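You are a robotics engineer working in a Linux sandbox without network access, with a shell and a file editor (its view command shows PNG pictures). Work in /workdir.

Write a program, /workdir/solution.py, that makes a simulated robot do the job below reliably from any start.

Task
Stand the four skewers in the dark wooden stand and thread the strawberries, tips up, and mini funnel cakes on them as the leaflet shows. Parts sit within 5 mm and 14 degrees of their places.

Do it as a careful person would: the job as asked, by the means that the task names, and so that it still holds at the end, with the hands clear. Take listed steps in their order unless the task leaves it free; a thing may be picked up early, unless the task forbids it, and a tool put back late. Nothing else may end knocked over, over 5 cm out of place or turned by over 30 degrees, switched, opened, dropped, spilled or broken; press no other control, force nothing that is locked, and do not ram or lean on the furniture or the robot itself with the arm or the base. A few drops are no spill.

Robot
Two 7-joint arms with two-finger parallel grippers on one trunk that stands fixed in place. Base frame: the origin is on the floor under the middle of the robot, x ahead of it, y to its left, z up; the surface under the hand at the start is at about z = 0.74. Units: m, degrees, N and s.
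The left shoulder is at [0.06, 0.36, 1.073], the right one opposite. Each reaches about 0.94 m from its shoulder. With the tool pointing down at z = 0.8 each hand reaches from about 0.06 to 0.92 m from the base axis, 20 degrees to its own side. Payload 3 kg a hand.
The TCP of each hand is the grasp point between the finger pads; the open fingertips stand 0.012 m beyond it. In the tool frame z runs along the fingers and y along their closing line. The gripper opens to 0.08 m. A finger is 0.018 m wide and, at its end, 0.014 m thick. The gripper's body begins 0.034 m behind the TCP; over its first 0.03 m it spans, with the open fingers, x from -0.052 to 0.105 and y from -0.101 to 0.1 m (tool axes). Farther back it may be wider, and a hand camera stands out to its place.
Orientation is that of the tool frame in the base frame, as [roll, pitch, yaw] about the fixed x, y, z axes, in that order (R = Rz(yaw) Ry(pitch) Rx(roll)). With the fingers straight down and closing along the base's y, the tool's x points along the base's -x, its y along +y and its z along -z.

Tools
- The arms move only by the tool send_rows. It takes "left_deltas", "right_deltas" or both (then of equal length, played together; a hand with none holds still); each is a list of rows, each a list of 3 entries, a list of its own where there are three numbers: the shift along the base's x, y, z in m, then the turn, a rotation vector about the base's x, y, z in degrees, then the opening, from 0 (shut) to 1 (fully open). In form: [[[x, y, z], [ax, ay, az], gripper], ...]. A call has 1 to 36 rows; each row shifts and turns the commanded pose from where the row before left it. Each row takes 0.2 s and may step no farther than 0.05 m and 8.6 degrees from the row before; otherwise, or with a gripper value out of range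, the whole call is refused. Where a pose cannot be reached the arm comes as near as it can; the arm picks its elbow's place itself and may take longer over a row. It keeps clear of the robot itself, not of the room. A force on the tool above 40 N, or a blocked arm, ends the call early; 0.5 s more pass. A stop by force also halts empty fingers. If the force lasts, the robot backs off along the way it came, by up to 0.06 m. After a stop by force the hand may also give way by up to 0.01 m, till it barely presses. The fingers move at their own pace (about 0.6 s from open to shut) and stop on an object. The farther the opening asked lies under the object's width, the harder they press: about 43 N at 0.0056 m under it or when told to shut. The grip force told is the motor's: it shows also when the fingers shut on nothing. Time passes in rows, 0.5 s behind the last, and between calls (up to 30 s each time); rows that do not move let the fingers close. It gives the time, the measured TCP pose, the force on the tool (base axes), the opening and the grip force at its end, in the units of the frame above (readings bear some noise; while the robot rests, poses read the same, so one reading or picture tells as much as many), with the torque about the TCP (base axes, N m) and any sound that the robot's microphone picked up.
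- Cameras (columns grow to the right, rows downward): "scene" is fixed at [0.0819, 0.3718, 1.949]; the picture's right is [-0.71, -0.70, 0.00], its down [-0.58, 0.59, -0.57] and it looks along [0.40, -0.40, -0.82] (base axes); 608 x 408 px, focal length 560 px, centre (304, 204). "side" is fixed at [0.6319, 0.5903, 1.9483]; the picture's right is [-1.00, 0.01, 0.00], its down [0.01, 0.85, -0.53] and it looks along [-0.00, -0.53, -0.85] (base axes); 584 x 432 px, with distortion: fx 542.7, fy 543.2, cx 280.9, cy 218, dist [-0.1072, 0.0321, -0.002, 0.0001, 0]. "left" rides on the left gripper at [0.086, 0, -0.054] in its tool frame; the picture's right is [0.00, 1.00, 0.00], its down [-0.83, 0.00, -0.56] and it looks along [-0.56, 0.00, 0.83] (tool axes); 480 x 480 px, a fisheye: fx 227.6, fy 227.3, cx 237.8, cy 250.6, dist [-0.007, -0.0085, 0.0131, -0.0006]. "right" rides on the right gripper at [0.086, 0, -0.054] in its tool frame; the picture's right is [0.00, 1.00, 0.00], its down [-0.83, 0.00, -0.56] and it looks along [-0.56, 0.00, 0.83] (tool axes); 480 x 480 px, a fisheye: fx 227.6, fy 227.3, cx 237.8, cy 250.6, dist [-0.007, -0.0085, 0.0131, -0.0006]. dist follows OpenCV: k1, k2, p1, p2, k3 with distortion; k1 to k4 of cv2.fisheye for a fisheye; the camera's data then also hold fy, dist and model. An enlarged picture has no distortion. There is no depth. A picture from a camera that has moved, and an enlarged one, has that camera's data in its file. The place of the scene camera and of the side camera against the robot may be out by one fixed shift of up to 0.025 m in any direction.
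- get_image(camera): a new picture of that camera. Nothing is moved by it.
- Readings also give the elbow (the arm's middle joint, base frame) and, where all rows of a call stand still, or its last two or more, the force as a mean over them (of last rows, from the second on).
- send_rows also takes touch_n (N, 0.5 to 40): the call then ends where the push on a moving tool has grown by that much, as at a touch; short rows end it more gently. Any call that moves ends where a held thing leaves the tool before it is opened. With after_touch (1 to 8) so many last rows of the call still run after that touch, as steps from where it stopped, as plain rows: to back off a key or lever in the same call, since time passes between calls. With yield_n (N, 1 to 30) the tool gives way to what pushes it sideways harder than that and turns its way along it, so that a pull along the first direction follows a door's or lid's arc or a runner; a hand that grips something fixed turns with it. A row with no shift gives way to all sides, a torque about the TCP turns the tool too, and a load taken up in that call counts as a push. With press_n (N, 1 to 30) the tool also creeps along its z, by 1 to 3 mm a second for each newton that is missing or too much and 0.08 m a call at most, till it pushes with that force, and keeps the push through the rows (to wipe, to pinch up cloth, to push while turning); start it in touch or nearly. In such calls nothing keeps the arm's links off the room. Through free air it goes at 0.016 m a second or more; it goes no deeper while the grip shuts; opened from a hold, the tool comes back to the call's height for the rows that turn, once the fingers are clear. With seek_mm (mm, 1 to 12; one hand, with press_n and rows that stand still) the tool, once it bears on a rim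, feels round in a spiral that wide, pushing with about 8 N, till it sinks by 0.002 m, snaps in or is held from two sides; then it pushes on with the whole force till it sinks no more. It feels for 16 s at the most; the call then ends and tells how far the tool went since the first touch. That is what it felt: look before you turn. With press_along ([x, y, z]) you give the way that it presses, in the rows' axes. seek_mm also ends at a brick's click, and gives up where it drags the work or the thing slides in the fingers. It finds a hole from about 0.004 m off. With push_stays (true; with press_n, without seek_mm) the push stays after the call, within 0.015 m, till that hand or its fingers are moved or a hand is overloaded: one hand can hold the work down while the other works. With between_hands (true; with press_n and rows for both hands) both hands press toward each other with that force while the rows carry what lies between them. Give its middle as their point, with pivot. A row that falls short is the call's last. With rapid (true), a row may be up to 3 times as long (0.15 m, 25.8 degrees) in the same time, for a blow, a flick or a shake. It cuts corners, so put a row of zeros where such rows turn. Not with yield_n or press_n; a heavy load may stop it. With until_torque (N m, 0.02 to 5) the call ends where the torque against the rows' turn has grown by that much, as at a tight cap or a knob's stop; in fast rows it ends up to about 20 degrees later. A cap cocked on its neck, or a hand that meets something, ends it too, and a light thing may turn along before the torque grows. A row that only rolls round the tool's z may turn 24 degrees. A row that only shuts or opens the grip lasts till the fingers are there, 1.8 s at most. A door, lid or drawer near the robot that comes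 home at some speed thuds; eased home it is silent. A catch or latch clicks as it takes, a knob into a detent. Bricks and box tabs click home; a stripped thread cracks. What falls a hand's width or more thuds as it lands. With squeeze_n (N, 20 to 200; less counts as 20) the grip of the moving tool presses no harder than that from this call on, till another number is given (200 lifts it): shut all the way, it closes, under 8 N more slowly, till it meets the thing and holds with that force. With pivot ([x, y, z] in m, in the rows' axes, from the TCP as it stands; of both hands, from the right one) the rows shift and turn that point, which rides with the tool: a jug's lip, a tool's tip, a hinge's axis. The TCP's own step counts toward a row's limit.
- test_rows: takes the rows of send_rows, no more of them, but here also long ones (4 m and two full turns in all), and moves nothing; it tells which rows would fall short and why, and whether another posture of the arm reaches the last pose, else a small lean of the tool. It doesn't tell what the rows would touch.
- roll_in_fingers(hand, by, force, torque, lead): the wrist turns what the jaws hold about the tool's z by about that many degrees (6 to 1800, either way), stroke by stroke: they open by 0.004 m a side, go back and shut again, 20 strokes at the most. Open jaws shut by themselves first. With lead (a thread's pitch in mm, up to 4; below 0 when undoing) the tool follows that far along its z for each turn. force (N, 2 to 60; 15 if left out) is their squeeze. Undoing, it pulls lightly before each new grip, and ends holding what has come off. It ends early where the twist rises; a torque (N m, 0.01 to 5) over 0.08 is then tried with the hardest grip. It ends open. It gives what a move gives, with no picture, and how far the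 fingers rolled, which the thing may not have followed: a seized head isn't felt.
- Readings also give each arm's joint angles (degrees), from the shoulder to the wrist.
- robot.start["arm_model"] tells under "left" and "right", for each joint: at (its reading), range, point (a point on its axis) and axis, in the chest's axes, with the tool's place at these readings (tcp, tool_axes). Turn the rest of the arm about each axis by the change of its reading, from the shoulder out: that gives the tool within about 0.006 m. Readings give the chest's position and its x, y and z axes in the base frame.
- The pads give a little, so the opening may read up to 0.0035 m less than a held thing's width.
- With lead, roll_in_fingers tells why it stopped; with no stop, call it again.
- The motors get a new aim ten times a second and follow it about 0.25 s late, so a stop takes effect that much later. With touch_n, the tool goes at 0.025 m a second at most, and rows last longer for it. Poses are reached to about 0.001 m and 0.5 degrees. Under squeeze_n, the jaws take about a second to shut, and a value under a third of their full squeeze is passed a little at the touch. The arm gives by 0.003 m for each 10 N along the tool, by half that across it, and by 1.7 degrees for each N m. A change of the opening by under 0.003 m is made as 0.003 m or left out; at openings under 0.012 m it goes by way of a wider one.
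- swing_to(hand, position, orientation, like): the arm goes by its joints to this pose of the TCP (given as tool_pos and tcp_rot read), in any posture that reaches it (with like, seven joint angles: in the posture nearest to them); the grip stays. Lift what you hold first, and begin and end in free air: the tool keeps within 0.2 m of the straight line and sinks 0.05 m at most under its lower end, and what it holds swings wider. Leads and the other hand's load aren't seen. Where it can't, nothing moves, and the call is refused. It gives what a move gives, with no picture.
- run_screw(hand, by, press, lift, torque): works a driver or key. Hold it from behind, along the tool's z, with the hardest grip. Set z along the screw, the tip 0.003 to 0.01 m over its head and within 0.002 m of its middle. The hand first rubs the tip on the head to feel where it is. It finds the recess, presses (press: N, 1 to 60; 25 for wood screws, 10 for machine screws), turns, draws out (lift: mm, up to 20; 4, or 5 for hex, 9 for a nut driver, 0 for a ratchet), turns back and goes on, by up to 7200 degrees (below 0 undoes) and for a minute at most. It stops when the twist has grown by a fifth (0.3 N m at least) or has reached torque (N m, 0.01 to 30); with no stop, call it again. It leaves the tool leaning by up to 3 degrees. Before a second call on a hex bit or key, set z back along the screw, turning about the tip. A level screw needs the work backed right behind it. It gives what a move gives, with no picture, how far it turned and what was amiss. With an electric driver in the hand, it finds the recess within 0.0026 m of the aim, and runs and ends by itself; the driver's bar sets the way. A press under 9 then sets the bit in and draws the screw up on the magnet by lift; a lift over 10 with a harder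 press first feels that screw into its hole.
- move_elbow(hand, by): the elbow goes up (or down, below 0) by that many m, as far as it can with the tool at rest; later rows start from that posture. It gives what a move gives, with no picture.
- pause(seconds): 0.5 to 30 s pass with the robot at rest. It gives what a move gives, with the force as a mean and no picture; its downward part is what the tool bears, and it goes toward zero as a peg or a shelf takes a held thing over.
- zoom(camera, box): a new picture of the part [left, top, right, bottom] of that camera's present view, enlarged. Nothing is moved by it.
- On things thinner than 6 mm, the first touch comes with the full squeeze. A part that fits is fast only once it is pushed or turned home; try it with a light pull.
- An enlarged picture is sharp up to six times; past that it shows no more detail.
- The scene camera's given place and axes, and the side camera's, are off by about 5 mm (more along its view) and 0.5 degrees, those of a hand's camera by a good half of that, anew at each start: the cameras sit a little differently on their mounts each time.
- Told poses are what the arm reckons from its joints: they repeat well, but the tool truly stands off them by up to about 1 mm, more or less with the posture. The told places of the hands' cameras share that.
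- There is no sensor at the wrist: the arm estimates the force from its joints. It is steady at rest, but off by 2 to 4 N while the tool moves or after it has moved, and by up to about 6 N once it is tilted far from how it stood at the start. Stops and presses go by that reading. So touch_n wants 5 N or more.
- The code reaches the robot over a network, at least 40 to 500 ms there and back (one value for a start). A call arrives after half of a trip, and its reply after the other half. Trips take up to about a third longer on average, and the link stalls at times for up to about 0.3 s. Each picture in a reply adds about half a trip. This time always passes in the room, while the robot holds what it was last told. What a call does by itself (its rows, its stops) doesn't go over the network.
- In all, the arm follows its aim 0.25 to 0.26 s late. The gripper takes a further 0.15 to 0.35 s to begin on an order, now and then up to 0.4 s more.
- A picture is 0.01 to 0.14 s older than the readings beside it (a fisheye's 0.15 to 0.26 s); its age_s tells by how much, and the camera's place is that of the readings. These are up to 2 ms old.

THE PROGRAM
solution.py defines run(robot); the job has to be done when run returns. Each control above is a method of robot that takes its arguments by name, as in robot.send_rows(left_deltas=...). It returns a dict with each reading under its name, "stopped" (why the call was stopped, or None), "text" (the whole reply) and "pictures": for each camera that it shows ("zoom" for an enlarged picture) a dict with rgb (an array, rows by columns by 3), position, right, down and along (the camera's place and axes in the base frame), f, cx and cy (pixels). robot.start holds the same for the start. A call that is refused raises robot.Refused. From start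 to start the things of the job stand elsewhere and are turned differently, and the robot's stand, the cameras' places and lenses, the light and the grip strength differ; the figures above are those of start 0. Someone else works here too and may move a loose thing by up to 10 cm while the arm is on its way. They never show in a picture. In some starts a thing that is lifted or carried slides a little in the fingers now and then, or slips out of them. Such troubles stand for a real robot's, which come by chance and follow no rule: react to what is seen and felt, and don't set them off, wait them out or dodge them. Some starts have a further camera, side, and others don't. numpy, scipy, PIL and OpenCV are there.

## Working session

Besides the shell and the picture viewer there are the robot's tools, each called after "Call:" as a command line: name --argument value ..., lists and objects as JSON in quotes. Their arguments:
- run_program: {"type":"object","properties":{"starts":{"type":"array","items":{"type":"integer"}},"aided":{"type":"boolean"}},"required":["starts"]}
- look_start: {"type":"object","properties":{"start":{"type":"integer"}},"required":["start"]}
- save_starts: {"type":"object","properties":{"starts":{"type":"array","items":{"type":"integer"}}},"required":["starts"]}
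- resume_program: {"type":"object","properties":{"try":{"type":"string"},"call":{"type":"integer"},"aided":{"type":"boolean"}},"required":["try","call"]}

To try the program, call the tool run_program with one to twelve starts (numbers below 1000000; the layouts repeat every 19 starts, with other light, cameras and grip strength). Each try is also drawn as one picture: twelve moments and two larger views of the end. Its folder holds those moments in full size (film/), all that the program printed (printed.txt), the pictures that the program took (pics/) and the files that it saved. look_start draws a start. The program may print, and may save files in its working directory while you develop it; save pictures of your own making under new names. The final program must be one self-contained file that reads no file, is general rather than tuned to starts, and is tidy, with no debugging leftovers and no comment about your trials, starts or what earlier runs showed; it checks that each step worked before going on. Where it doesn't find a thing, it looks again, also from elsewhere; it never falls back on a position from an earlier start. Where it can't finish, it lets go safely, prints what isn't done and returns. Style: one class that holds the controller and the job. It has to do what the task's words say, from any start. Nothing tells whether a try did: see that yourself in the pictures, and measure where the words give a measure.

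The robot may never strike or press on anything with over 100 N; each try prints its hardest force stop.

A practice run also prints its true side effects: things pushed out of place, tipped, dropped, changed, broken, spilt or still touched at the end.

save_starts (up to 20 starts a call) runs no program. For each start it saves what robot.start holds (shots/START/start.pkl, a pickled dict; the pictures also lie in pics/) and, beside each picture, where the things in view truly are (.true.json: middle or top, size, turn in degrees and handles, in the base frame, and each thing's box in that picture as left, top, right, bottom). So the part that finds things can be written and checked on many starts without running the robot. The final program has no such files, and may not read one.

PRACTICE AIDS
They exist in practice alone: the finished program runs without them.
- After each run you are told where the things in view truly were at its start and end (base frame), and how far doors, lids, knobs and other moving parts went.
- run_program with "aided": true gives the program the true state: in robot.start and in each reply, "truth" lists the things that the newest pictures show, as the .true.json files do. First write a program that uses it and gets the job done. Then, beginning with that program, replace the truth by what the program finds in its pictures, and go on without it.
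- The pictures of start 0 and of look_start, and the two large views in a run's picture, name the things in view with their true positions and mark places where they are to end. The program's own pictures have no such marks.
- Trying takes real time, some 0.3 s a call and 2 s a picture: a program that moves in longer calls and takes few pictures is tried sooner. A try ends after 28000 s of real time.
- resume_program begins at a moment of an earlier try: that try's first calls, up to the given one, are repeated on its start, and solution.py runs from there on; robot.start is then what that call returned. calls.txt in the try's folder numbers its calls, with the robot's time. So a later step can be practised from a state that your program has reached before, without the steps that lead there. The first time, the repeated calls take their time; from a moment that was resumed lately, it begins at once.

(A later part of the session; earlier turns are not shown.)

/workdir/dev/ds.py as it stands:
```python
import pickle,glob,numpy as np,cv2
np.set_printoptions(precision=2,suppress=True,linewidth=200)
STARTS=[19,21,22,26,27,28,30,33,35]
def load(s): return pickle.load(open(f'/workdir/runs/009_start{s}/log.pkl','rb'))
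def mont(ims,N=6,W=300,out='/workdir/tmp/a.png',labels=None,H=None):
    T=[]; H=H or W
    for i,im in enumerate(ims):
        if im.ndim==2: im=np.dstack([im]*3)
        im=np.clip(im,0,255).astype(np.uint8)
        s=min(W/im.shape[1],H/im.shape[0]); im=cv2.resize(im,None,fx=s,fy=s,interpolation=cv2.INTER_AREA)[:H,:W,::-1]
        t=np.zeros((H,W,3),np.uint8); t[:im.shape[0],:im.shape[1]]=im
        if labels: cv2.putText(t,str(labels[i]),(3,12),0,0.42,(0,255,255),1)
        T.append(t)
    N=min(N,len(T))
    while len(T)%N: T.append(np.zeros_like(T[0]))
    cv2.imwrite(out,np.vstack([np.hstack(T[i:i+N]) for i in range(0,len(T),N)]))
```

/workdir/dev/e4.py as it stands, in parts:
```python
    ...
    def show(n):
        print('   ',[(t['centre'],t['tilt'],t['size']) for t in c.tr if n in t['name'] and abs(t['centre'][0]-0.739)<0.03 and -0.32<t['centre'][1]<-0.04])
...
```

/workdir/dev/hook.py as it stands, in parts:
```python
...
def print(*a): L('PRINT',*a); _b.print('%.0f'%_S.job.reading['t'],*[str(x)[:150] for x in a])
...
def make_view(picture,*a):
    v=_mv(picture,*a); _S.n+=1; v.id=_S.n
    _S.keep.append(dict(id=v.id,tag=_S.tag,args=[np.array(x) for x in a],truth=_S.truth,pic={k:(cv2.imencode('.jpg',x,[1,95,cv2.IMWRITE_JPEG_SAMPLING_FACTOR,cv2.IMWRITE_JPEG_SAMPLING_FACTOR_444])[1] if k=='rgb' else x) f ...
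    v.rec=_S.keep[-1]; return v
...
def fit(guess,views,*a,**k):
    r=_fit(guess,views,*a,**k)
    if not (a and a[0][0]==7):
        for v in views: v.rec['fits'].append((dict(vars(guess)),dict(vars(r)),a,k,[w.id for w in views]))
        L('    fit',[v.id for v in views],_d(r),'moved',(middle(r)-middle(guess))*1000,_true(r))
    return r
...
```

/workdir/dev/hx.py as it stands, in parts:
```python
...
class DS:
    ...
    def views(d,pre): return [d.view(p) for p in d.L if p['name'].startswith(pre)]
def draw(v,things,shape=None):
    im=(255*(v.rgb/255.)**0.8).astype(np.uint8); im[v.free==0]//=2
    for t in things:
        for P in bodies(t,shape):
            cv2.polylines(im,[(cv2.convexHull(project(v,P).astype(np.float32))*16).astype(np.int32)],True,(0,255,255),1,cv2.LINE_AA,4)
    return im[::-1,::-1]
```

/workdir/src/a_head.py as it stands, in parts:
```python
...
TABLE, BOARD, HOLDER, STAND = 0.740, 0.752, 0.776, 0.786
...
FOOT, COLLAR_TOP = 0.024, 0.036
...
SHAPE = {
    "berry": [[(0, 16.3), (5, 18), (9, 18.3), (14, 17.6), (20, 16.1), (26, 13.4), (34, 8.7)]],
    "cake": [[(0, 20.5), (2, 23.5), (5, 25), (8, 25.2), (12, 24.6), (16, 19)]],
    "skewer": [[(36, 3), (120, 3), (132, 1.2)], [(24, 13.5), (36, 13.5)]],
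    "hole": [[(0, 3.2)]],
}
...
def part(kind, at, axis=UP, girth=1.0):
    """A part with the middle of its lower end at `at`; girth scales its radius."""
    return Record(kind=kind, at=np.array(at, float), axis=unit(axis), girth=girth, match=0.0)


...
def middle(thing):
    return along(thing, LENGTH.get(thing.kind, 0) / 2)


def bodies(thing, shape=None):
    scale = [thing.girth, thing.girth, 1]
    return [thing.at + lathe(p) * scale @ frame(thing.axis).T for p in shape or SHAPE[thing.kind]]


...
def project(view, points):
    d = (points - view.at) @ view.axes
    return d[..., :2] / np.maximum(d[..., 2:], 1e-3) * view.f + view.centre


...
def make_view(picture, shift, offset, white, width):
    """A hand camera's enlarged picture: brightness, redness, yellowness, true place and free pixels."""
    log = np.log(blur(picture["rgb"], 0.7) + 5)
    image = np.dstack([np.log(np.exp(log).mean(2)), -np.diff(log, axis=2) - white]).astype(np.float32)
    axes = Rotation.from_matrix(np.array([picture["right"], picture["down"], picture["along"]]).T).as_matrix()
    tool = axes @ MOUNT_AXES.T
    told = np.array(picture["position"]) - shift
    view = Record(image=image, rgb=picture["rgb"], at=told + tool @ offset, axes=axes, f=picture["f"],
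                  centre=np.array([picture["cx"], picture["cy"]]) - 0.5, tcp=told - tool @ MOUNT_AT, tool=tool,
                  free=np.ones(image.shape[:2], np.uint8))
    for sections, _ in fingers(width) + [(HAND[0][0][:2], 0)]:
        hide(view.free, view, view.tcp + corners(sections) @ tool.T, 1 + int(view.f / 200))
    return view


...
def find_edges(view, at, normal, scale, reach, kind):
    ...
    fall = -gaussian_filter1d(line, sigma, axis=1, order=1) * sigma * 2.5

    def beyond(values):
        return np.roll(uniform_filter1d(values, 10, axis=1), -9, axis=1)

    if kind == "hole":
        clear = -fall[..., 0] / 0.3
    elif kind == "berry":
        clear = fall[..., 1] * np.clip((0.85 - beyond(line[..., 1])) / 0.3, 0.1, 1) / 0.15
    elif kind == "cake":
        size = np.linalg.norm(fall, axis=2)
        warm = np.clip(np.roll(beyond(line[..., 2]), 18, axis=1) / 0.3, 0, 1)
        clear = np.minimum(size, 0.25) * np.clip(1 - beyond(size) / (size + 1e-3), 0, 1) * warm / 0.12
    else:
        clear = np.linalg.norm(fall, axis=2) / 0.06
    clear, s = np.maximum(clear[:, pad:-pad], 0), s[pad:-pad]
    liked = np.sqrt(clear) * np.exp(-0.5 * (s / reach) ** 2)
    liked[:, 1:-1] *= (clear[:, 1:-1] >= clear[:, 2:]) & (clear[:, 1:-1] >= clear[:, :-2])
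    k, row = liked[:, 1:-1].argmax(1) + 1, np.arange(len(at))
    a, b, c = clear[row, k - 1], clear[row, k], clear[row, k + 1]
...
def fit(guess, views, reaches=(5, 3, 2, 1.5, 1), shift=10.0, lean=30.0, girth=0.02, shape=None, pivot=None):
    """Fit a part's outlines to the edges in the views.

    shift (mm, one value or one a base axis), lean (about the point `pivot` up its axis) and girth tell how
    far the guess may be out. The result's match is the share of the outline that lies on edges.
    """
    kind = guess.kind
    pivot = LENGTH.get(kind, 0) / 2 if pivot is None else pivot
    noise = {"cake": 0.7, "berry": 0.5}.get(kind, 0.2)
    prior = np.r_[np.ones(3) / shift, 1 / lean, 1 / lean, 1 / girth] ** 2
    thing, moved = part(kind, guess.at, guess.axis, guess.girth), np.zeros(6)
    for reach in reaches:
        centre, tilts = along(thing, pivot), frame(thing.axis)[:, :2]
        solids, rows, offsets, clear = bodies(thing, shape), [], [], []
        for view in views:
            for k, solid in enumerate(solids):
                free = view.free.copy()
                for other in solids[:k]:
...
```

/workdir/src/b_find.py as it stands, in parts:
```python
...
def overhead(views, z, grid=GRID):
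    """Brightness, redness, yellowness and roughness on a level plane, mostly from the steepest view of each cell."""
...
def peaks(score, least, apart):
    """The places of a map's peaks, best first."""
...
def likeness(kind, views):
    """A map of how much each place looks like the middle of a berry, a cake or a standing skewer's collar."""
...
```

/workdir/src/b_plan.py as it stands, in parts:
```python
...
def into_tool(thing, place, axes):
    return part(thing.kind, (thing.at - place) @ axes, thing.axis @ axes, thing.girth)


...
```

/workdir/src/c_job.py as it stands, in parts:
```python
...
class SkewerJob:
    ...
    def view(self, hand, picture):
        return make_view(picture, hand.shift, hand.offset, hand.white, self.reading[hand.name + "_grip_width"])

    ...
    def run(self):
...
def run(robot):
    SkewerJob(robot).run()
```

View /workdir/runs/010_start3/film.png

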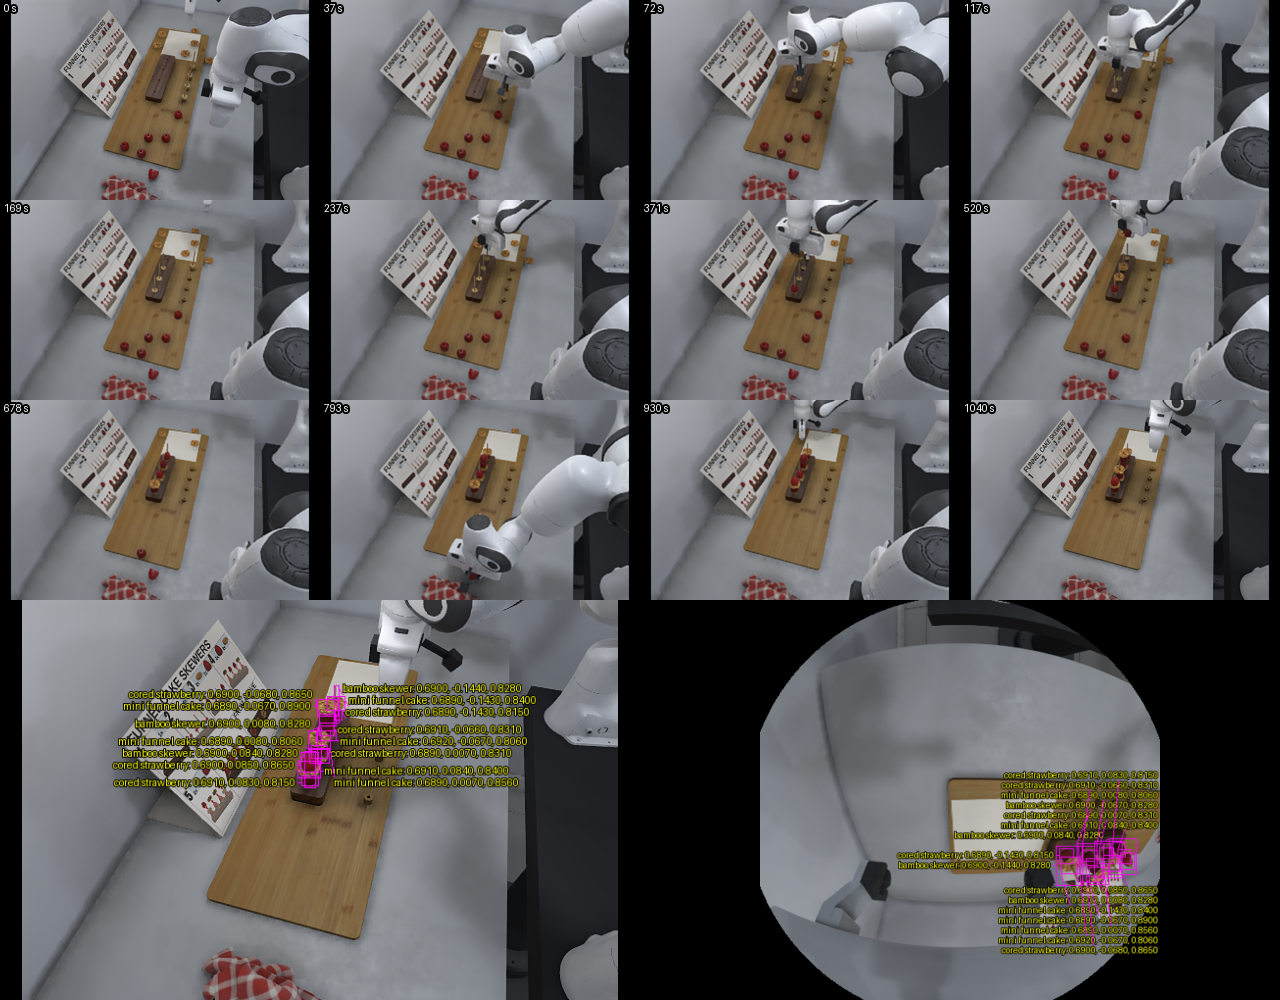

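```bash
cd /workdir && tail -n 32 runs/010_start0/log.txt | cut -c1-260; echo; grep -h EXP runs/014_start{0,2}/log.txt | cut -c1-420 | tail -n 50 | grep -v 'EXP tilt' | sed 's/.*\(.\{230\}\)$/\1/'
```

```text
    ~~~~~~~~~^^^^^^^^^^^^^^^^^^^^^^^^^^^^^^^^^^^^^^^^^^^^^^^^^^^^^
  File "solution.py", line 542, in move
    raise Trouble(f"the {hand.name} arm stopped: {stopped or 'it fell short'}")
<run_path>.Trouble: the right arm stopped: it fell short

During handling of the above exception, another exception occurred:

Traceback (most recent call last):
  File "solution.py", line 1067, in run
    _S.job=SkewerJob(_Robot(robot)); _S.job.run()
                                     ~~~~~~~~~~^^
  File "solution.py", line 997, in run
    self.recover()
    ~~~~~~~~~~~~^^
  File "solution.py", line 1049, in g
    r=f(s,*a,**k); _S.tag=old
  File "solution.py", line 984, in recover
    self.let_go(hand)
    ~~~~~~~~~~~^^^^^^
  File "solution.py", line 1049, in g
    r=f(s,*a,**k); _S.tag=old
  File "solution.py", line 898, in let_go
    self.shift(hand, -0.03 * hand.aim[1][:, 2] * slanted + UP * (0.02 if slanted else 0.05))
    ~~~~~~~~~~^^^^^^^^^^^^^^^^^^^^^^^^^^^^^^^^^^^^^^^^^^^^^^^^^^^^^^^^^^^^^^^^^^^^^^^^^^^^^^
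  File "solution.py", line 547, in shift
    return self.move(hand, [(hand.aim[0] + by, hand.aim[1])], step, **options)
           ~~~~~~~~~^^^^^^^^^^^^^^^^^^^^^^^^^^^^^^^^^^^^^^^^^^^^^^^^^^^^^^^^^^
  File "solution.py", line 542, in move
    raise Trouble(f"the {hand.name} arm stopped: {stopped or 'it fell short'}")
<run_path>.Trouble: the right arm stopped: it fell short

 124.9 end real 136.98179244995117

  95.1 EXP berry 38.0>38.0:0.0,0.0,0.0,0.0 | 37.0>37.2:0.7,0.8,0.9,0.7 lift 11 F 0.8 | 36.3>36.7:1.3,1.5,1.4,2.3 lift 12 F 2.3 | 35.5>35.3:5.3,5.9,5.5,5.4 lift 12 F 6.0 | 34.4 KICK 32.7 31.8
 149.2 EXP berry 38.0>38.0:0.0,0.0,0.0,0.1 | 37.0>37.2:0.6,0.7,0.6,0.3 lift 12 F 0.8 | 36.3>36.7:1.2,1.8,2.3,2.4 lift 12 F 1.9 | 35.5 KICK 30.6 19.7
 207.6 EXP berry 38.4>38.4:0.0,0.1,0.0,0.1 | 37.4>37.4:1.0,0.5,0.1,0.4 lift 12 F 1.0 | 36.5>35.3:5.3,4.5,4.7,5.6 lift 12 F 5.0 | 34.4 KICK 34.4 40.6
 266.9 EXP berry 38.2>38.2:0.0,0.1,0.1,0.0 | 37.2>37.2:0.1,0.0,0.0,0.1 | 36.3>36.3:0.6,0.7,0.3,0.6 lift 12 F 0.4 | 35.3>34.6:5.6,5.6,5.2,5.3 lift 12 F 4.8 | 33.4 KICK 30.0 27.0
 325.2 EXP berry 38.4>38.4:0.2,0.1,0.1,0.0 | 37.2>37.2:0.1,0.1,0.0,0.1 | 36.3>36.5:0.6,0.7,0.3,0.8 lift 12 F 0.8 | 35.3>34.6:5.0,5.9,5.7,5.2 lift 12 F 6.0 | 33.6 KICK 29.5 23.1
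 385.2 EXP berry 38.8>38.8:0.2,0.0,0.1,0.1 | 37.8>38.0:1.0,1.1,0.7,0.8 lift 12 F 0.4 | 37.0>37.2:1.4,1.9,1.8,1.5 lift 12 F 1.8 | 36.3 KICK 31.5 20.9
,0.0,0.0,0.1 | 52.4>52.4:0.1,0.0,0.0,0.0 | 51.5>51.9:1.4,2.0,1.6,1.5 lift 12 F 1.3 | 50.9>49.0:1.5,1.8,1.5,1.8 lift 11 F 2.3 | 48.1>48.3:0.1,2.3,2.2,2.0 lift 12 F 1.9 | 47.3>46.4:1.8,1.4,1.5,1.6 lift 12 F 1.7 | 45.4 KICK 38.8 12.8
,0.0,0.0,0.0 | 52.8>52.8:0.1,0.1,0.0,0.0 | 51.9>52.1:0.1,0.0,0.5,0.3 lift 11 F 0.6 | 50.9>50.7:2.5,1.4,1.7,1.7 lift 12 F 1.2 | 49.8>48.5:1.4,2.2,1.9,1.7 lift 12 F 1.6 | 47.5>46.7:2.6,2.2,1.8,2.6 lift 12 F 2.3 | 44.8 KICK 38.8 15.4
.0,2.2 lift 12 F 1.8 | 49.4>49.8:0.1,0.0,2.1,1.9 lift 12 F 2.3 | 48.8>47.7:4.8,4.4,4.4,4.1 lift 10 F 3.9 | 46.7>46.7:4.1,5.3,3.6,5.2 lift 11 F 4.1 | 46.0>46.9:1.8,4.4,4.5,5.0 lift 11 F 3.9 | 46.0>45.4:4.2,5.7,4.6,4.0 lift 11 F 4.1
 50.9>50.9:0.1,1.5,1.6,1.6 lift 11 F 1.6 | 50.0>50.2:1.4,2.6,0.9,0.9 lift 10 F 2.3 | 49.2>48.1:1.7,1.4,1.7,1.8 lift 12 F 1.0 | 47.3>46.2:2.9,3.5,3.0,3.2 lift 12 F 2.6 | 45.8>44.8:3.5,3.6,3.9,3.9 lift 12 F 3.8 | 36.5 KICK 38.2 13.6
0.0,0.0 | 52.4>52.4:0.0,0.0,0.2,0.0 | 51.5>51.5:0.1,0.0,0.1,0.0 | 50.5>50.5:0.5,0.3,0.0,0.3 lift 12 F 0.3 | 49.6>50.0:0.0,0.9,1.3,0.1 lift 0 F 0.0 | 50.1>50.3:0.6,0.3,0.7,0.4 lift 12 F 0.2 | 49.2>48.1:4.1,3.2,3.8,4.7 lift 10 F 4.0
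  53.0 EXP berry 38.0>38.1:0.0,0.2,0.0,0.0 | 36.9>35.9:5.1,4.8,5.1,4.9 lift 12 F 5.0 | 34.9 KICK 33.0 34.4
 102.1 EXP berry 38.0>38.1:0.1,0.1,0.1,0.1 | 36.9>37.2:0.6,0.5,0.5,0.9 lift 12 F 0.9 | 36.3>36.5:1.5,1.3,1.6,2.1 lift 11 F 1.7 | 35.6 KICK 29.5 16.8
 144.4 EXP berry 38.9>38.9:0.1,0.0,0.0,0.1 | 37.8>37.8:0.0,0.1,0.1,0.1 | 36.9>37.0:0.1,0.0,0.1,0.0 | 35.8>34.5:5.6,4.9,5.0,5.0 lift 12 F 5.3 | 33.6 KICK 28.6 21.1
02.2 EXP berry 38.2>38.3:0.1,0.0,0.1,0.1 | 37.1>37.4:0.1,0.1,0.0,0.0 | 36.5>36.5:0.2,0.1,0.0,0.1 | 35.6>35.4:0.1,0.1,0.1,0.1 | 34.5>34.5:0.8,0.6,0.4,0.5 lift 12 F 1.2 | 33.6>32.6:5.2,5.5,5.4,5.5 lift 12 F 5.7 | 31.6 KICK 31.0 39.5
 250.4 EXP berry 38.0>38.3:0.2,0.2,0.4,0.8 lift 12 F 0.6 | 37.1>36.1:5.7,4.8,5.5,6.0 lift 12 F 5.6 | 34.9>35.4:8.0,8.0,8.3,7.9 KICK
14.6 EXP berry 37.8>37.6:0.1,0.1,0.0,0.1 | 36.7>36.3:0.0,0.0,0.0,0.1 | 35.4>35.2:0.1,0.1,0.0,0.0 | 34.3>34.3:0.1,0.0,0.0,0.0 | 33.4>33.4:0.1,0.1,0.5,0.7 lift 12 F 0.1 | 32.3>31.5:6.0,5.5,5.3,5.8 lift 11 F 5.7 | 30.5 KICK 25.7 21.5
 330.3 EXP the cake has moved
,0.1,0.0,0.1 | 52.1>51.9:0.0,0.0,0.0,0.2 | 51.0>51.0:0.0,1.7,2.1,2.0 lift 12 F 1.7 | 49.9>48.8:1.8,1.7,1.5,1.7 lift 12 F 1.5 | 47.9>47.5:0.8,2.8,2.3,3.0 lift 12 F 3.1 | 46.2>46.2:3.5,3.5,4.1,4.1 lift 12 F 4.0 | 44.6 KICK 38.5 16.1
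.8,1.6 lift 12 F 2.4 | 50.8>51.0:1.5,1.0,2.1,1.3 lift 11 F 1.6 | 49.9>48.6:1.8,2.3,1.7,1.8 lift 12 F 1.9 | 47.7>47.3:3.1,2.8,3.0,3.0 lift 12 F 3.0 | 46.6>46.2:4.5,4.2,4.0,4.7 lift 12 F 4.2 | 45.5>45.3:5.0,5.2,5.4,4.4 lift 12 F 4.5
,0.0,0.0,0.1 | 54.7>54.8:0.0,0.0,0.0,0.0 | 53.6>53.7:0.2,0.1,0.1,0.1 | 52.8>52.8:0.0,0.1,0.0,0.1 | 51.7>51.7:0.0,0.1,0.1,0.1 | 50.8>50.8:0.9,1.4,0.2,0.9 lift 12 F 0.3 | 49.9>49.9:0.7,0.5,0.1,1.0 lift 11 F 0.8 | 49.0 KICK 41.8 10.5
,0.0,0.1,0.1 | 53.0>53.0:0.0,0.0,0.0,0.1 | 52.1>52.1:0.6,0.1,0.5,0.4 lift 12 F 0.9 | 51.0>50.8:1.2,0.8,0.6,0.7 lift 12 F 0.9 | 49.9>49.1:1.7,2.2,1.1,1.3 lift 13 F 1.4 | 47.9>47.1:3.5,2.9,3.1,2.9 lift 12 F 3.6 | 46.4 KICK 39.4 13.3
| 51.9>51.9:0.4,0.4,0.1,0.2 lift 0 F 0.1 | 51.0>51.0:1.6,0.5,1.4,0.7 lift 12 F 1.6 | 50.1>48.6:2.4,2.3,1.3,1.7 lift 12 F 1.8 | 47.7>47.3:2.7,2.5,2.7,2.9 lift 12 F 2.2 | 46.6>46.2:3.6,3.8,3.7,4.1 lift 12 F 3.8 | 38.9 KICK 40.5 13.3
```

```bash
cd /workdir && sed -n '/skewer., 2/,/Traceback/p' runs/010_start0/log.txt | cut -c1-220; tail -n 12 runs/010_start0/calls.txt | cut -c1-300; grep -h see_held runs/010_start3/log.txt | grep -v skewer | cut -c1-150
```

```text
  97.1 bring ========== ('skewer', 2) real 106
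  97.1 measure skewer[ 598. -284.  752.] ax[ 0.   0.  57.3] g1.000 m0.00
 104.2     fit [31, 32, 33] skewer[ 599.7 -284.   751.5] ax[ 0.2 -0.1 57.3] g1.000 m0.68 moved [-0.1 -0.1 -0.5]  err[-0.1  0.9 -0.5] tilt 0
 104.2   plan right (0, 0.108) [ 600.  -284.2  859.5] yaw 38 lean [0.1 0.2] c0.0 -> stand [ 738.  -215.5  870. ] yaw 60 lean [-0.  0.] c0.0
 104.2 pick 
 107.5     fit [34] skewer[ 599.9 -283.9  751.5] ax[ 0.2 -0.1 57.3] g0.990 m0.82 moved [ 0.3  0.1 -0. ]  err[ 0.1  1.  -0.5] tilt 0
 112.6 grip (array([ 600.7, -283.7,  859.2]), [0.6, -0.2, 0.7])
 114.4   grip 1 0.0/5.9:42.5
 114.4     fit [35] skewer[ 600.3 -283.6  751.5] ax[ 0.2 -0.2 57.3] g0.986 m0.82 moved [0.4 0.2 0. ]  err[ 0.6  1.1 -0.5] tilt 0
 114.4   see_held skewer[ -0.3  -0.  107.8] ax[  0.3  -0.  -57.3] g0.986 m0.82 d[-0.4 -0.1 -0. ] gf 42.5 w 0.0059
 116.7 stand_skewer 
 119.1     fit [36] skewer[ 734.8 -219.4  808.8] ax[ 1.   1.7 57.3] g0.986 m0.50 moved [-1.3 -2.2  1.4]  err[-1.  -1.5 18.8] tilt 0
 119.1   see_held skewer[  4.8  -0.1 106.4] ax[ -1.8  -0.  -57.3] g0.986 m0.50 d[ 2.6 -0.  -1.4] gf 42.7 w 0.0047
 119.1     fit [36] hole[ 739.6 -217.7  786. ] ax[-0.  -0.  57.3] g0.899 m0.58 moved [ 1.6 -2.2 -0. ] 
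 120.9 PRINT skewer for skewer 3: the right arm stopped: it fell short
 120.9 recover 
 120.9 let_go 
 124.9 Traceback (most recent call last):
68 107.5 s send_rows
69 107.8 s zoom
70 109.6 s send_rows
71 112.6 s send_rows
72 114.4 s send_rows
73 114.6 s zoom
74 116.7 s send_rows
75 119.1 s send_rows
76 119.4 s zoom
77 120.9 s send_rows
78 123.3 s send_rows
79 124.9 s send_rows
 325.3   see_held berry[-0.5 -0.1 14. ] ax[ -0.   -0.2 -57.3] g1.008 m0.52 d[ 0.1 -0.2 -0. ] gf 1.5 w 0.0368
 330.7   see_held berry[-0.7  0.  14.7] ax[ -0.   -0.6 -57.3] g1.008 m0.53 d[-0.2 -0.   0.7] gf 1.6 w 0.0368
 336.3   see_held berry[-0.8 -0.  15. ] ax[ -0.   -0.7 -57.3] g1.008 m0.50 d[-0.1 -0.1  0.4] gf 1.5 w 0.0368
 365.8   see_held cake[-1.  -0.1 14.2] ax[  0.    0.5 -57.3] g1.000 m0.76 d[-0.1 -0.  -0. ] gf 1.8 w 0.0515
 371.2   see_held cake[-1.2  0.1 13.9] ax[  0.3   0.6 -57.3] g1.000 m0.53 d[-0.2  0.2 -0.3] gf 1.8 w 0.0515
 376.8   see_held cake[-0.6 -0.2 14.7] ax[  0.    1.4 -57.3] g1.000 m0.70 d[ 0.6 -0.2  0.8] gf 1.8 w 0.0515
 399.4   see_held cake[-1.5  0.2 14.9] ax[ -0.1  -0.6 -57.3] g1.005 m0.72 d[-1.3  0.1 -0. ] gf 1.6 w 0.051
 404.8   see_held cake[-1.8  0.  14.7] ax[ -0.8  -1.3 -57.3] g1.005 m0.73 d[-0.4 -0.3 -0.2] gf 1.4 w 0.051
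 410.4   see_held cake[-1.7  0.5 14.8] ax[ -0.9  -2.1 -57.2] g1.005 m0.77 d[0.1 0.3 0.1] gf 1.6 w 0.051
 442.7   see_held berry[-1.5 -1.3 14.6] ax[  0.   -0.  -57.3] g1.018 m0.31 d[-0.4 -1.3 -0. ] gf 20.2 w 0.0334
 448.9   see_held berry[-1.4 -0.4 15. ] ax[  0.    0.1 -57.3] g1.018 m0.06 d[0.1 0.9 0.4] gf 0.0 w 0.0358
 513.6   see_held berry[ 0.2 -0.9 13.5] ax[  0.1   0.  -57.3] g0.981 m0.36 d[ 0.  -0.9  0. ] gf 2.2 w 0.0339
 519.6   see_held berry[ 0.6 -1.5 13.9] ax[  0.2   0.3 -57.3] g0.981 m0.46 d[ 0.4 -0.5  0.4] gf 1.8 w 0.0339
 525.0   see_held berry[ 0.9 -1.5 14.5] ax[  0.1  -0.1 -57.3] g0.981 m0.45 d[ 0.2 -0.1  0.6] gf 1.8 w 0.0339
 563.0   see_held cake[ 0.3 -0.  14.5] ax[ -0.1   0.1 -57.3] g0.997 m0.53 d[-0.3 -0.   0. ] gf 1.6 w 0.0496
 569.6   see_held cake[-0.1 -0.6 14.2] ax[ -0.5   0.4 -57.3] g0.997 m0.46 d[-0.4 -0.5 -0.4] gf 0.6 w 0.0496
 575.2   see_held cake[-0.4 -0.9 14.1] ax[ -1.2   0.4 -57.3] g0.997 m0.69 d[-0.4 -0.3 -0.1] gf 1.2 w 0.0498
 610.0   see_held berry[-0.4  0.2 13.8] ax[  0.1   0.1 -57.3] g1.026 m0.40 d[-0.8  0.2 -0. ] gf 1.0 w 0.0363
 615.8   see_held berry[-0.9 -1.1 15. ] ax[  0.2  -0.1 -57.3] g1.026 m0.42 d[-0.4 -1.3  1.2] gf 1.2 w 0.0363
 621.4   see_held berry[-1.6 -0.8 15.6] ax[  0.1  -0.4 -57.3] g1.026 m0.50 d[-0.7  0.2  0.6] gf 1.3 w 0.0363
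 662.4   see_held berry[-0.1  0.  13.5] ax[ -0.3  -0.  -57.3] g1.012 m0.37 d[-0.7  0.  -0. ] gf 1.6 w 0.0341
 669.0   see_held berry[-0.2 -1.5 14.4] ax[ -0.3  -0.5 -57.3] g1.012 m0.28 d[-0.1 -1.7  0.9] gf 1.1 w 0.0341
 717.7   see_held berry[-0.3  0.7 14.2] ax[  0.    0.1 -57.3] g1.004 m0.41 d[-0.9  0.7 -0. ] gf 1.6 w 0.0371
 724.3   see_held berry[-0.4  0.4 14.4] ax[ -0.1   0.2 -57.3] g1.004 m0.53 d[-0.1 -0.3  0.2] gf 1.7 w 0.0371
 729.9   see_held berry[-0.4  0.5 14.6] ax[  0.1   0.4 -57.3] g1.004 m0.44 d[0.1 0.1 0.2] gf 1.6 w 0.0371
 758.4   see_held cake[-0.6  0.3 13.7] ax[  0.4   0.2 -57.3] g0.996 m0.66 d[-1.   0.4 -0. ] gf 1.7 w 0.0514
 763.6   see_held cake[-0.8  0.3 13.3] ax[  0.2   0.7 -57.3] g0.996 m0.54 d[-0.2  0.  -0.4] gf 1.5 w 0.0514
 769.1   see_held cake[-0.6  0.4 13.1] ax[  0.3   0.8 -57.3] g0.996 m0.55 d[ 0.2  0.1 -0.2] gf 1.5 w 0.0514
 802.3   see_held berry[-12.2   1.2  -6. ] ax[49.7 -0.2 28.5] g1.024 m0.58 d[-0.2  1.1 -0.1] gf 1.6 w 0.0365
 852.0   see_held berry[11.2 -0.4  8.5] ax[-47.   -0.1 -32.8] g1.010 m0.53 d[ 0.2 -0.5  0.3] gf 1.6 w 0.0358
 898.5   see_held berry[-1.2 -0.1 14.8] ax[ -0.   -0.  -57.3] g0.996 m0.45 d[-1.8 -0.1 -0. ] gf 1.8 w 0.0365
 904.5   see_held berry[-1.6  0.2 15.2] ax[  0.2  -0.1 -57.3] g0.996 m0.51 d[-0.4  0.3  0.5] gf 0.7 w 0.0363
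 910.1   see_held berry[-1.4  0.6 15.7] ax[  0.1  -0.5 -57.3] g0.996 m0.50 d[0.2 0.3 0.5] gf 1.5 w 0.0363
 941.4   see_held cake[-0.  -0.1 14.6] ax[ -0.1   0.4 -57.3] g1.006 m0.73 d[-0.2 -0.  -0. ] gf 2.1 w 0.0509
 947.8   see_held cake[-0.3 -0.5 14.4] ax[ -0.1   1.3 -57.3] g1.006 m0.56 d[-0.3 -0.3 -0.2] gf 1.3 w 0.0509
 953.4   see_held cake[-0.  -0.4 14.4] ax[ -0.1   1.8 -57.3] g1.006 m0.79 d[0.3 0.2 0. ] gf 2.4 w 0.0509
 982.6   see_held cake[-0.2 -0.6 13.7] ax[ -0.   -0.1 -57.3] g0.995 m0.53 d[-0.  -0.6 -0. ] gf 1.8 w 0.0506
 989.2   see_held cake[-0.2 -1.  13.4] ax[  0.5  -0.1 -57.3] g0.995 m0.54 d[ 0.2 -0.5 -0.3] gf 2.0 w 0.0506
 994.6   see_held cake[ 0.1 -1.2 13.8] ax[  0.8  -0.2 -57.3] g0.995 m0.48 d[ 0.3 -0.2  0.4] gf 0.1 w 0.0498
```

```bash
cd /workdir && cat > dev/rv.py <<'EOF'
# load views of a run: from rv import *; R=RV('010_start3'); R.v(id); R.show([ids])
import sys; sys.path.insert(0,'/workdir/dev')
from hx import *
np.set_printoptions(precision=1,suppress=True,linewidth=200)
def P(d): t=part(d['kind'],d['at'],d['axis'],d['girth']); t.match=d['match']; return t
class RV:
    def __init__(s,run): s.run=run; s.K={k['id']:k for k in pickle.load(open(f'/workdir/runs/{run}/views.pkl','rb'))}
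    def v(s,i):
        k=s.K[i]; p=dict(k['pic']); p['rgb']=cv2.imdecode(p['rgb'],1); v=make_view(p,*k['args']); v.id=i; v.k=k; return v
    def im(s,i,fits=True):
        v=s.v(i); im=draw(v,[])[::-1,::-1].copy()
        for g,r,a,k,ids in (v.k['fits'] if fits else []):
            for t,c in ((P(g),(255,0,255)),(P(r),(0,255,255))):
                for B in bodies(t,k.get('shape')): cv2.polylines(im,[(cv2.convexHull(project(v,B).astype(np.float32))*16).astype(np.int32)],True,c,1,cv2.LINE_AA,4)
        return im[::-1,::-1]
    def lab(s,i): k=s.K[i]; return f"{s.run[-7:]} {i} {k['tag']} "+' '.join('%.2f'%f[1]['match'] for f in k['fits'][-3:])
if __name__=='__main__':
    ims=[];lab=[];W=300;N=4;fits=True
    for a in sys.argv[1:]:
        if 'start' in a: R=RV(a)
        elif a[0]=='W': W=int(a[1:])
        elif a[0]=='N': N=int(a[1:])
        elif a=='raw': fits=False
        else:
            r=[int(x) for x in a.split('-')]
            for i in range(r[0],r[-1]+1): ims.append(R.im(i,fits)); lab.append(R.lab(i))
    mont(ims,N,W,labels=lab)
EOF
grep -h -B1 see_held runs/010_start3/log.txt | grep 'fit' | grep -v skewer | awk '{print $3}' | tr -d '\n'
```

```text
[83][84][85][90][91][92][97][98][99][104][105][116][117][118][123][124][125][130][131][132][137][138][149][150][151][156][157][158][163][168][173][174][175][180][181][182][187][188][189]
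```

```bash
cd /workdir && python3 dev/rv.py W320 010_start0 34-36 010_start3 83-85 104-105 137-138 123-124
```

```text
(no output)
```

View /workdir/tmp/a.png

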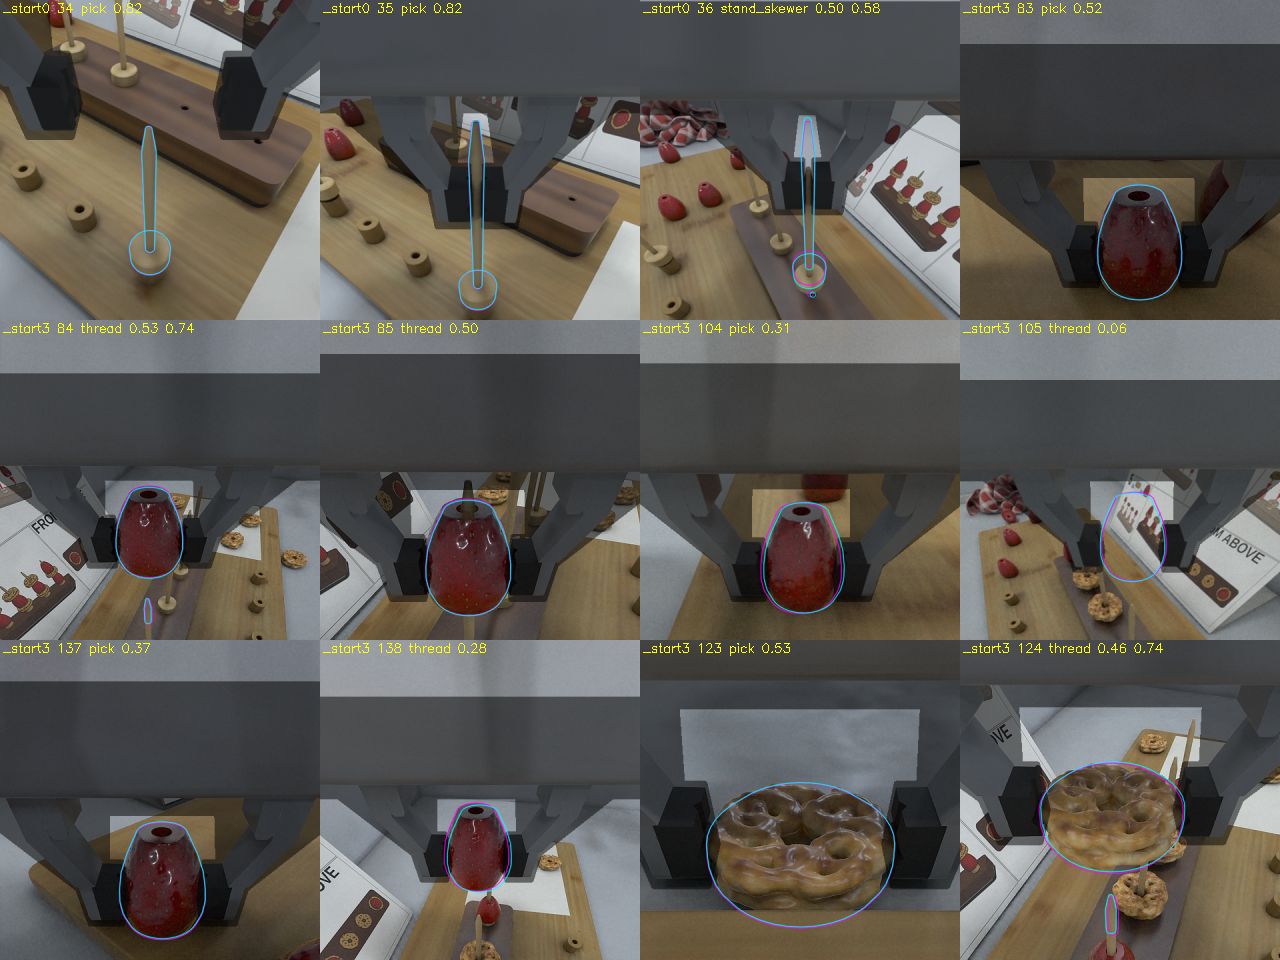

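```bash
cd /workdir && cat > dev/t6.py <<'EOF'
from rv import *
R=RV('010_start0'); print([(i,k['tag'],k['pic']['rgb'].shape) for i,k in R.K.items() if i<19][:3])
V=[R.v(i) for i in (7,8,9,16,17,18)]
S=likeness('skewer',V); print([(p*1000,round(s,2)) for p,s in peaks(S,0.2,0.032)])
top=overhead(V,0.788)
n=lambda a,lo,hi:np.clip((a-lo)/(hi-lo),0,1)*255
c=lambda a:a[60:260,100:460][::-1,::-1]
mont([c(n(top[...,0]-1.5*top[...,2],2,5)),c(n(S,0,1)),V[2].rgb[::-1,::-1],V[5].rgb[::-1,::-1]],2,640,H=400)
for p,s in peaks(S,0.2,0.032):
    near=sorted(V,key=lambda v:abs(v.at[1]-p[1]))[:2]
    f=fit(part('skewer',np.r_[p,BOARD]),near,(3,2,1.5,1),shift=[3,3,1],lean=0.5,girth=0.001,pivot=FOOT); print(f.at*1000,f.match)
EOF
python3 dev/t6.py
```

```text
[(1, 'survey', (53851,)), (2, 'survey', (56908,)), (3, 'survey', (57537,))]
[(array([ 598., -144.]), np.float32(0.82)), (array([ 598., -214.]), np.float32(0.75)), (array([ 598., -284.]), np.float32(0.74)), (array([ 798., -502.]), np.float32(0.7)), (array([598., -74.]), np.float32(0.66)), (array([630.,  56.]), np.float32(0.29)), (array([ 940., -310.]), np.float32(0.25)), (array([ 788., -134.]), np.float32(0.21))]
[ 599.3 -143.6  752.5] 0.4333074984965246
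[ 599.  -213.7  751.5] 0.4278849642101971
[ 599.3 -284.2  751.1] 0.3694132829699334
[ 796.6 -501.6  751.5] 0.18324101785365582
[599.1 -74.  752.8] 0.3837324632606497
[631.7  53.7 751.9] 0.14393219446602518
[ 940.8 -312.6  751.5] 0.23267351858058782
[ 784.6 -133.7  751.3] 0.14660116056145167
```

View /workdir/tmp/a.png

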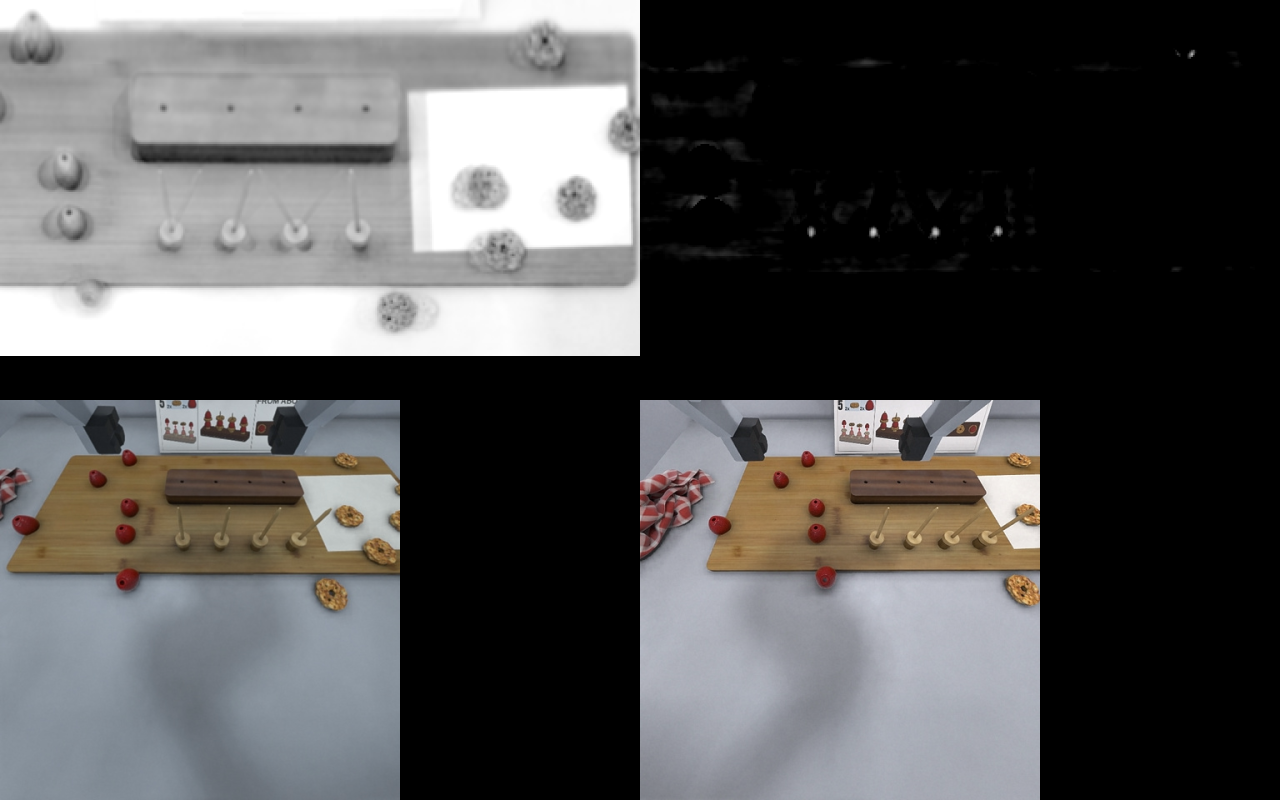

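```bash
cd /workdir && python3 - <<'EOF'
import re
s=open('src/a_head.py').read()
s=s.replace('''        clear = fall[..., 1] * np.clip((0.85 - beyond(line[..., 1])) / 0.3, 0.1, 1) / 0.15
''','''        clear = fall[..., 1] * np.clip((0.85 - beyond(line[..., 1])) / 0.3, 0.1, 1) / 0.15
        if view.close:
            clear = np.maximum(clear, np.minimum(np.linalg.norm(fall, axis=2) / 0.15, 1) * (beyond(line[..., 1]) < 0.6))
''')
s=s.replace("free=np.ones(image.shape[:2], np.uint8))","free=np.ones(image.shape[:2], np.uint8), close=False)")
s=s.replace("prior = np.r_[np.ones(3) / shift, 1 / lean, 1 / lean, 1 / girth] ** 2","prior = np.r_[np.ones(3) / shift, np.ones(2) / lean, 1 / girth] ** 2")
open('src/a_head.py','w').write(s)
EOF
cat > dev/t7.py <<'EOF'
from rv import *
import copy
def inhand(run):
    R=RV(run)
    for i,k in R.K.items():
        for g,r,a,kw,ids in k['fits']:
            if 'pivot' in kw and len(ids)==1: yield R,i,g,kw
res={}
for run in sys.argv[1:]:
  for R,i,g,kw in inhand(run):
    if g['kind']!='berry': continue
    v=R.v(i); G=into_tool(P(g),v.tcp,v.tool); T=min((t['centre'] for t in v.k['truth'] if 'berry' in t['name']),key=lambda c:np.linalg.norm(c-v.tcp)); T=(T-v.tcp)@v.tool
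    if np.linalg.norm(T)>0.03: print(i,'gone')
    w=copy.copy(v); w.at=(v.at-v.tcp)@v.tool; w.axes=v.tool.T@v.axes
    o=f"{i} true {T*1000} "
    for name,close,shape in (('old',False,None),('close',True,None),('hole',True,SHAPE['berry']+[[(34,4.4)]])):
        w.close=close; f=fit(G,[w],(4,3,2,1.5,1),shift=[2,0.5,1.5],lean=[1,2],girth=0.01,pivot=-G.at@G.axis) if shape is None else None
        if f is None: continue
        o+=f" {name} {(middle(f)-T)*1000} {f.match:.2f}"
        if np.linalg.norm(T)<0.03: res.setdefault(name,[]).append(np.r_[(middle(f)-T)*1000,f.match])
    print(o)
for n,r in res.items(): print(n,np.mean(r,0),np.std(r,0).round(2).tolist(),np.min(r,0)[3])
EOF
python3 dev/t7.py 010_start3 010_start2 010_start8
```

```text
83 true [-0.6  0.7 -2.9]  old [ 0.  -0.7 -0.4] 0.51 close [-0.1 -0.7 -0.1] 0.96
84 true [-0.7  0.1 -3.4]  old [ 0.2 -0.3  0.8] 0.51 close [ 0.3 -0.2  0.6] 0.97
85 true [-0.8  0.3 -3.6]  old [ 0.1 -0.5  1.5] 0.46 close [ 0.3 -0.4  1. ] 0.92
104 true [-0.5  0.1 -2.5]  old [-1.2 -0.1 -0.3] 0.25 close [-1.6 -0.1  0.4] 0.78
105 gone
105 true [-197.5  112.5  136.8]  old [ 196.1 -113.7 -139.2] 0.04 close [ 196.5 -113.7 -138.8] 0.23
116 true [ 1.   0.3 -3.4]  old [-0.7 -0.3  0.3] 0.39 close [-0.7 -0.3  0.2] 0.93
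117 true [ 0.6 -0.1 -3.5]  old [-0.1 -0.9  0.5] 0.43 close [-0.4 -0.8  0.6] 0.92
118 true [ 0.8  0.4 -3.6]  old [ 0.2 -1.8  0.9] 0.45 close [ 0.6 -1.6  0.3] 0.78
130 true [-1.4  0.2 -3.5]  old [ 1.3 -0.2  0. ] 0.40 close [ 1.1 -0.1  0.2] 0.97
131 true [-1.   0.1 -3.2]  old [0.4 0.1 0.3] 0.47 close [0.6 0.1 0. ] 0.94
132 true [-0.6  0.6 -3.5]  old [-0.6 -1.7  1.8] 0.48 close [-0.4 -1.7  1.4] 0.80
137 true [-1.6  0.8 -3.6]  old [ 1.6 -0.8 -0.1] 0.37 close [ 1.4 -0.8  0. ] 0.97
138 true [-0.9  0.9 -3.3]  old [ 0.4 -0.9  0.1] 0.37 close [ 0.6 -0.9 -0.2] 0.97
149 true [-1.4  0.2 -2.9]  old [ 1.3 -0.  -0.2] 0.34 close [ 1.3 -0.2 -0.1] 0.96
150 true [-1.  0. -3.]  old [0.8 0.6 0.1] 0.46 close [0.6 0.5 0.3] 0.97
151 true [-1.   1.  -3.2]  old [ 0.7 -0.5  0.7] 0.42 close [ 0.9 -0.6  0.4] 0.89
163 true [5.5 0.6 1.6]  old [-2.7 -0.5  0.7] 0.50 close [-2.7 -0.5  0.8] 0.84
168 true [-3.1  1.2 -0.9]  old [ 0.4 -1.3 -0.3] 0.53 close [ 0.6 -1.1 -0.6] 0.93
173 true [-1.6  0.5 -2.3]  old [ 0.9 -0.5 -0.6] 0.49 close [ 0.8 -0.6  0.1] 0.93
174 true [-1.2  0.5 -2.3]  old [-0.4 -0.7  0.5] 0.48 close [-0.3 -0.7  0.5] 0.90
175 true [-1.6  1.  -2.7]  old [ 0.5 -0.8  1.4] 0.50 close [ 0.6 -0.8  0.9] 0.84
47 true [-2.  -0.1 -3.1]  old [ 1.1  0.1 -0.2] 0.41 close [0.9 0.2 0.1] 0.96
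48 true [-1.4  0.  -3.3]  old [0.2 0.3 0.2] 0.33 close [-0.2  0.2  0.7] 0.97
49 true [-1.2 -0.3 -3.3]  old [0.  0.9 0.5] 0.41 close [0.1 0.8 0.4] 0.97
74 true [ 0.4  0.3 -2.3]  old [ 0.8 -0.3  1.3] 0.26 close [-0.6 -0.3  0.1] 0.81
47 true [ 0.7 -0.3 -2.5]  old [-0.1  0.3 -0. ] 0.40 close [-0.3  0.2  0.4] 0.85
48 true [ 0.1  0.5 -2.1]  old [ 0.2 -1.   0.6] 0.38 close [ 0.7 -1.1 -0.2] 0.83
49 true [ 0.9  0.1 -2.7]  old [-0.6 -0.   1.3] 0.49 close [-0.6 -0.   1.2] 0.93
old [ 0.2 -0.4  0.4  0.4] [0.86, 0.62, 0.64, 0.07] 0.24528189252478408
close [ 0.1 -0.4  0.4  0.9] [0.88, 0.57, 0.45, 0.06] 0.7798654478571436
```

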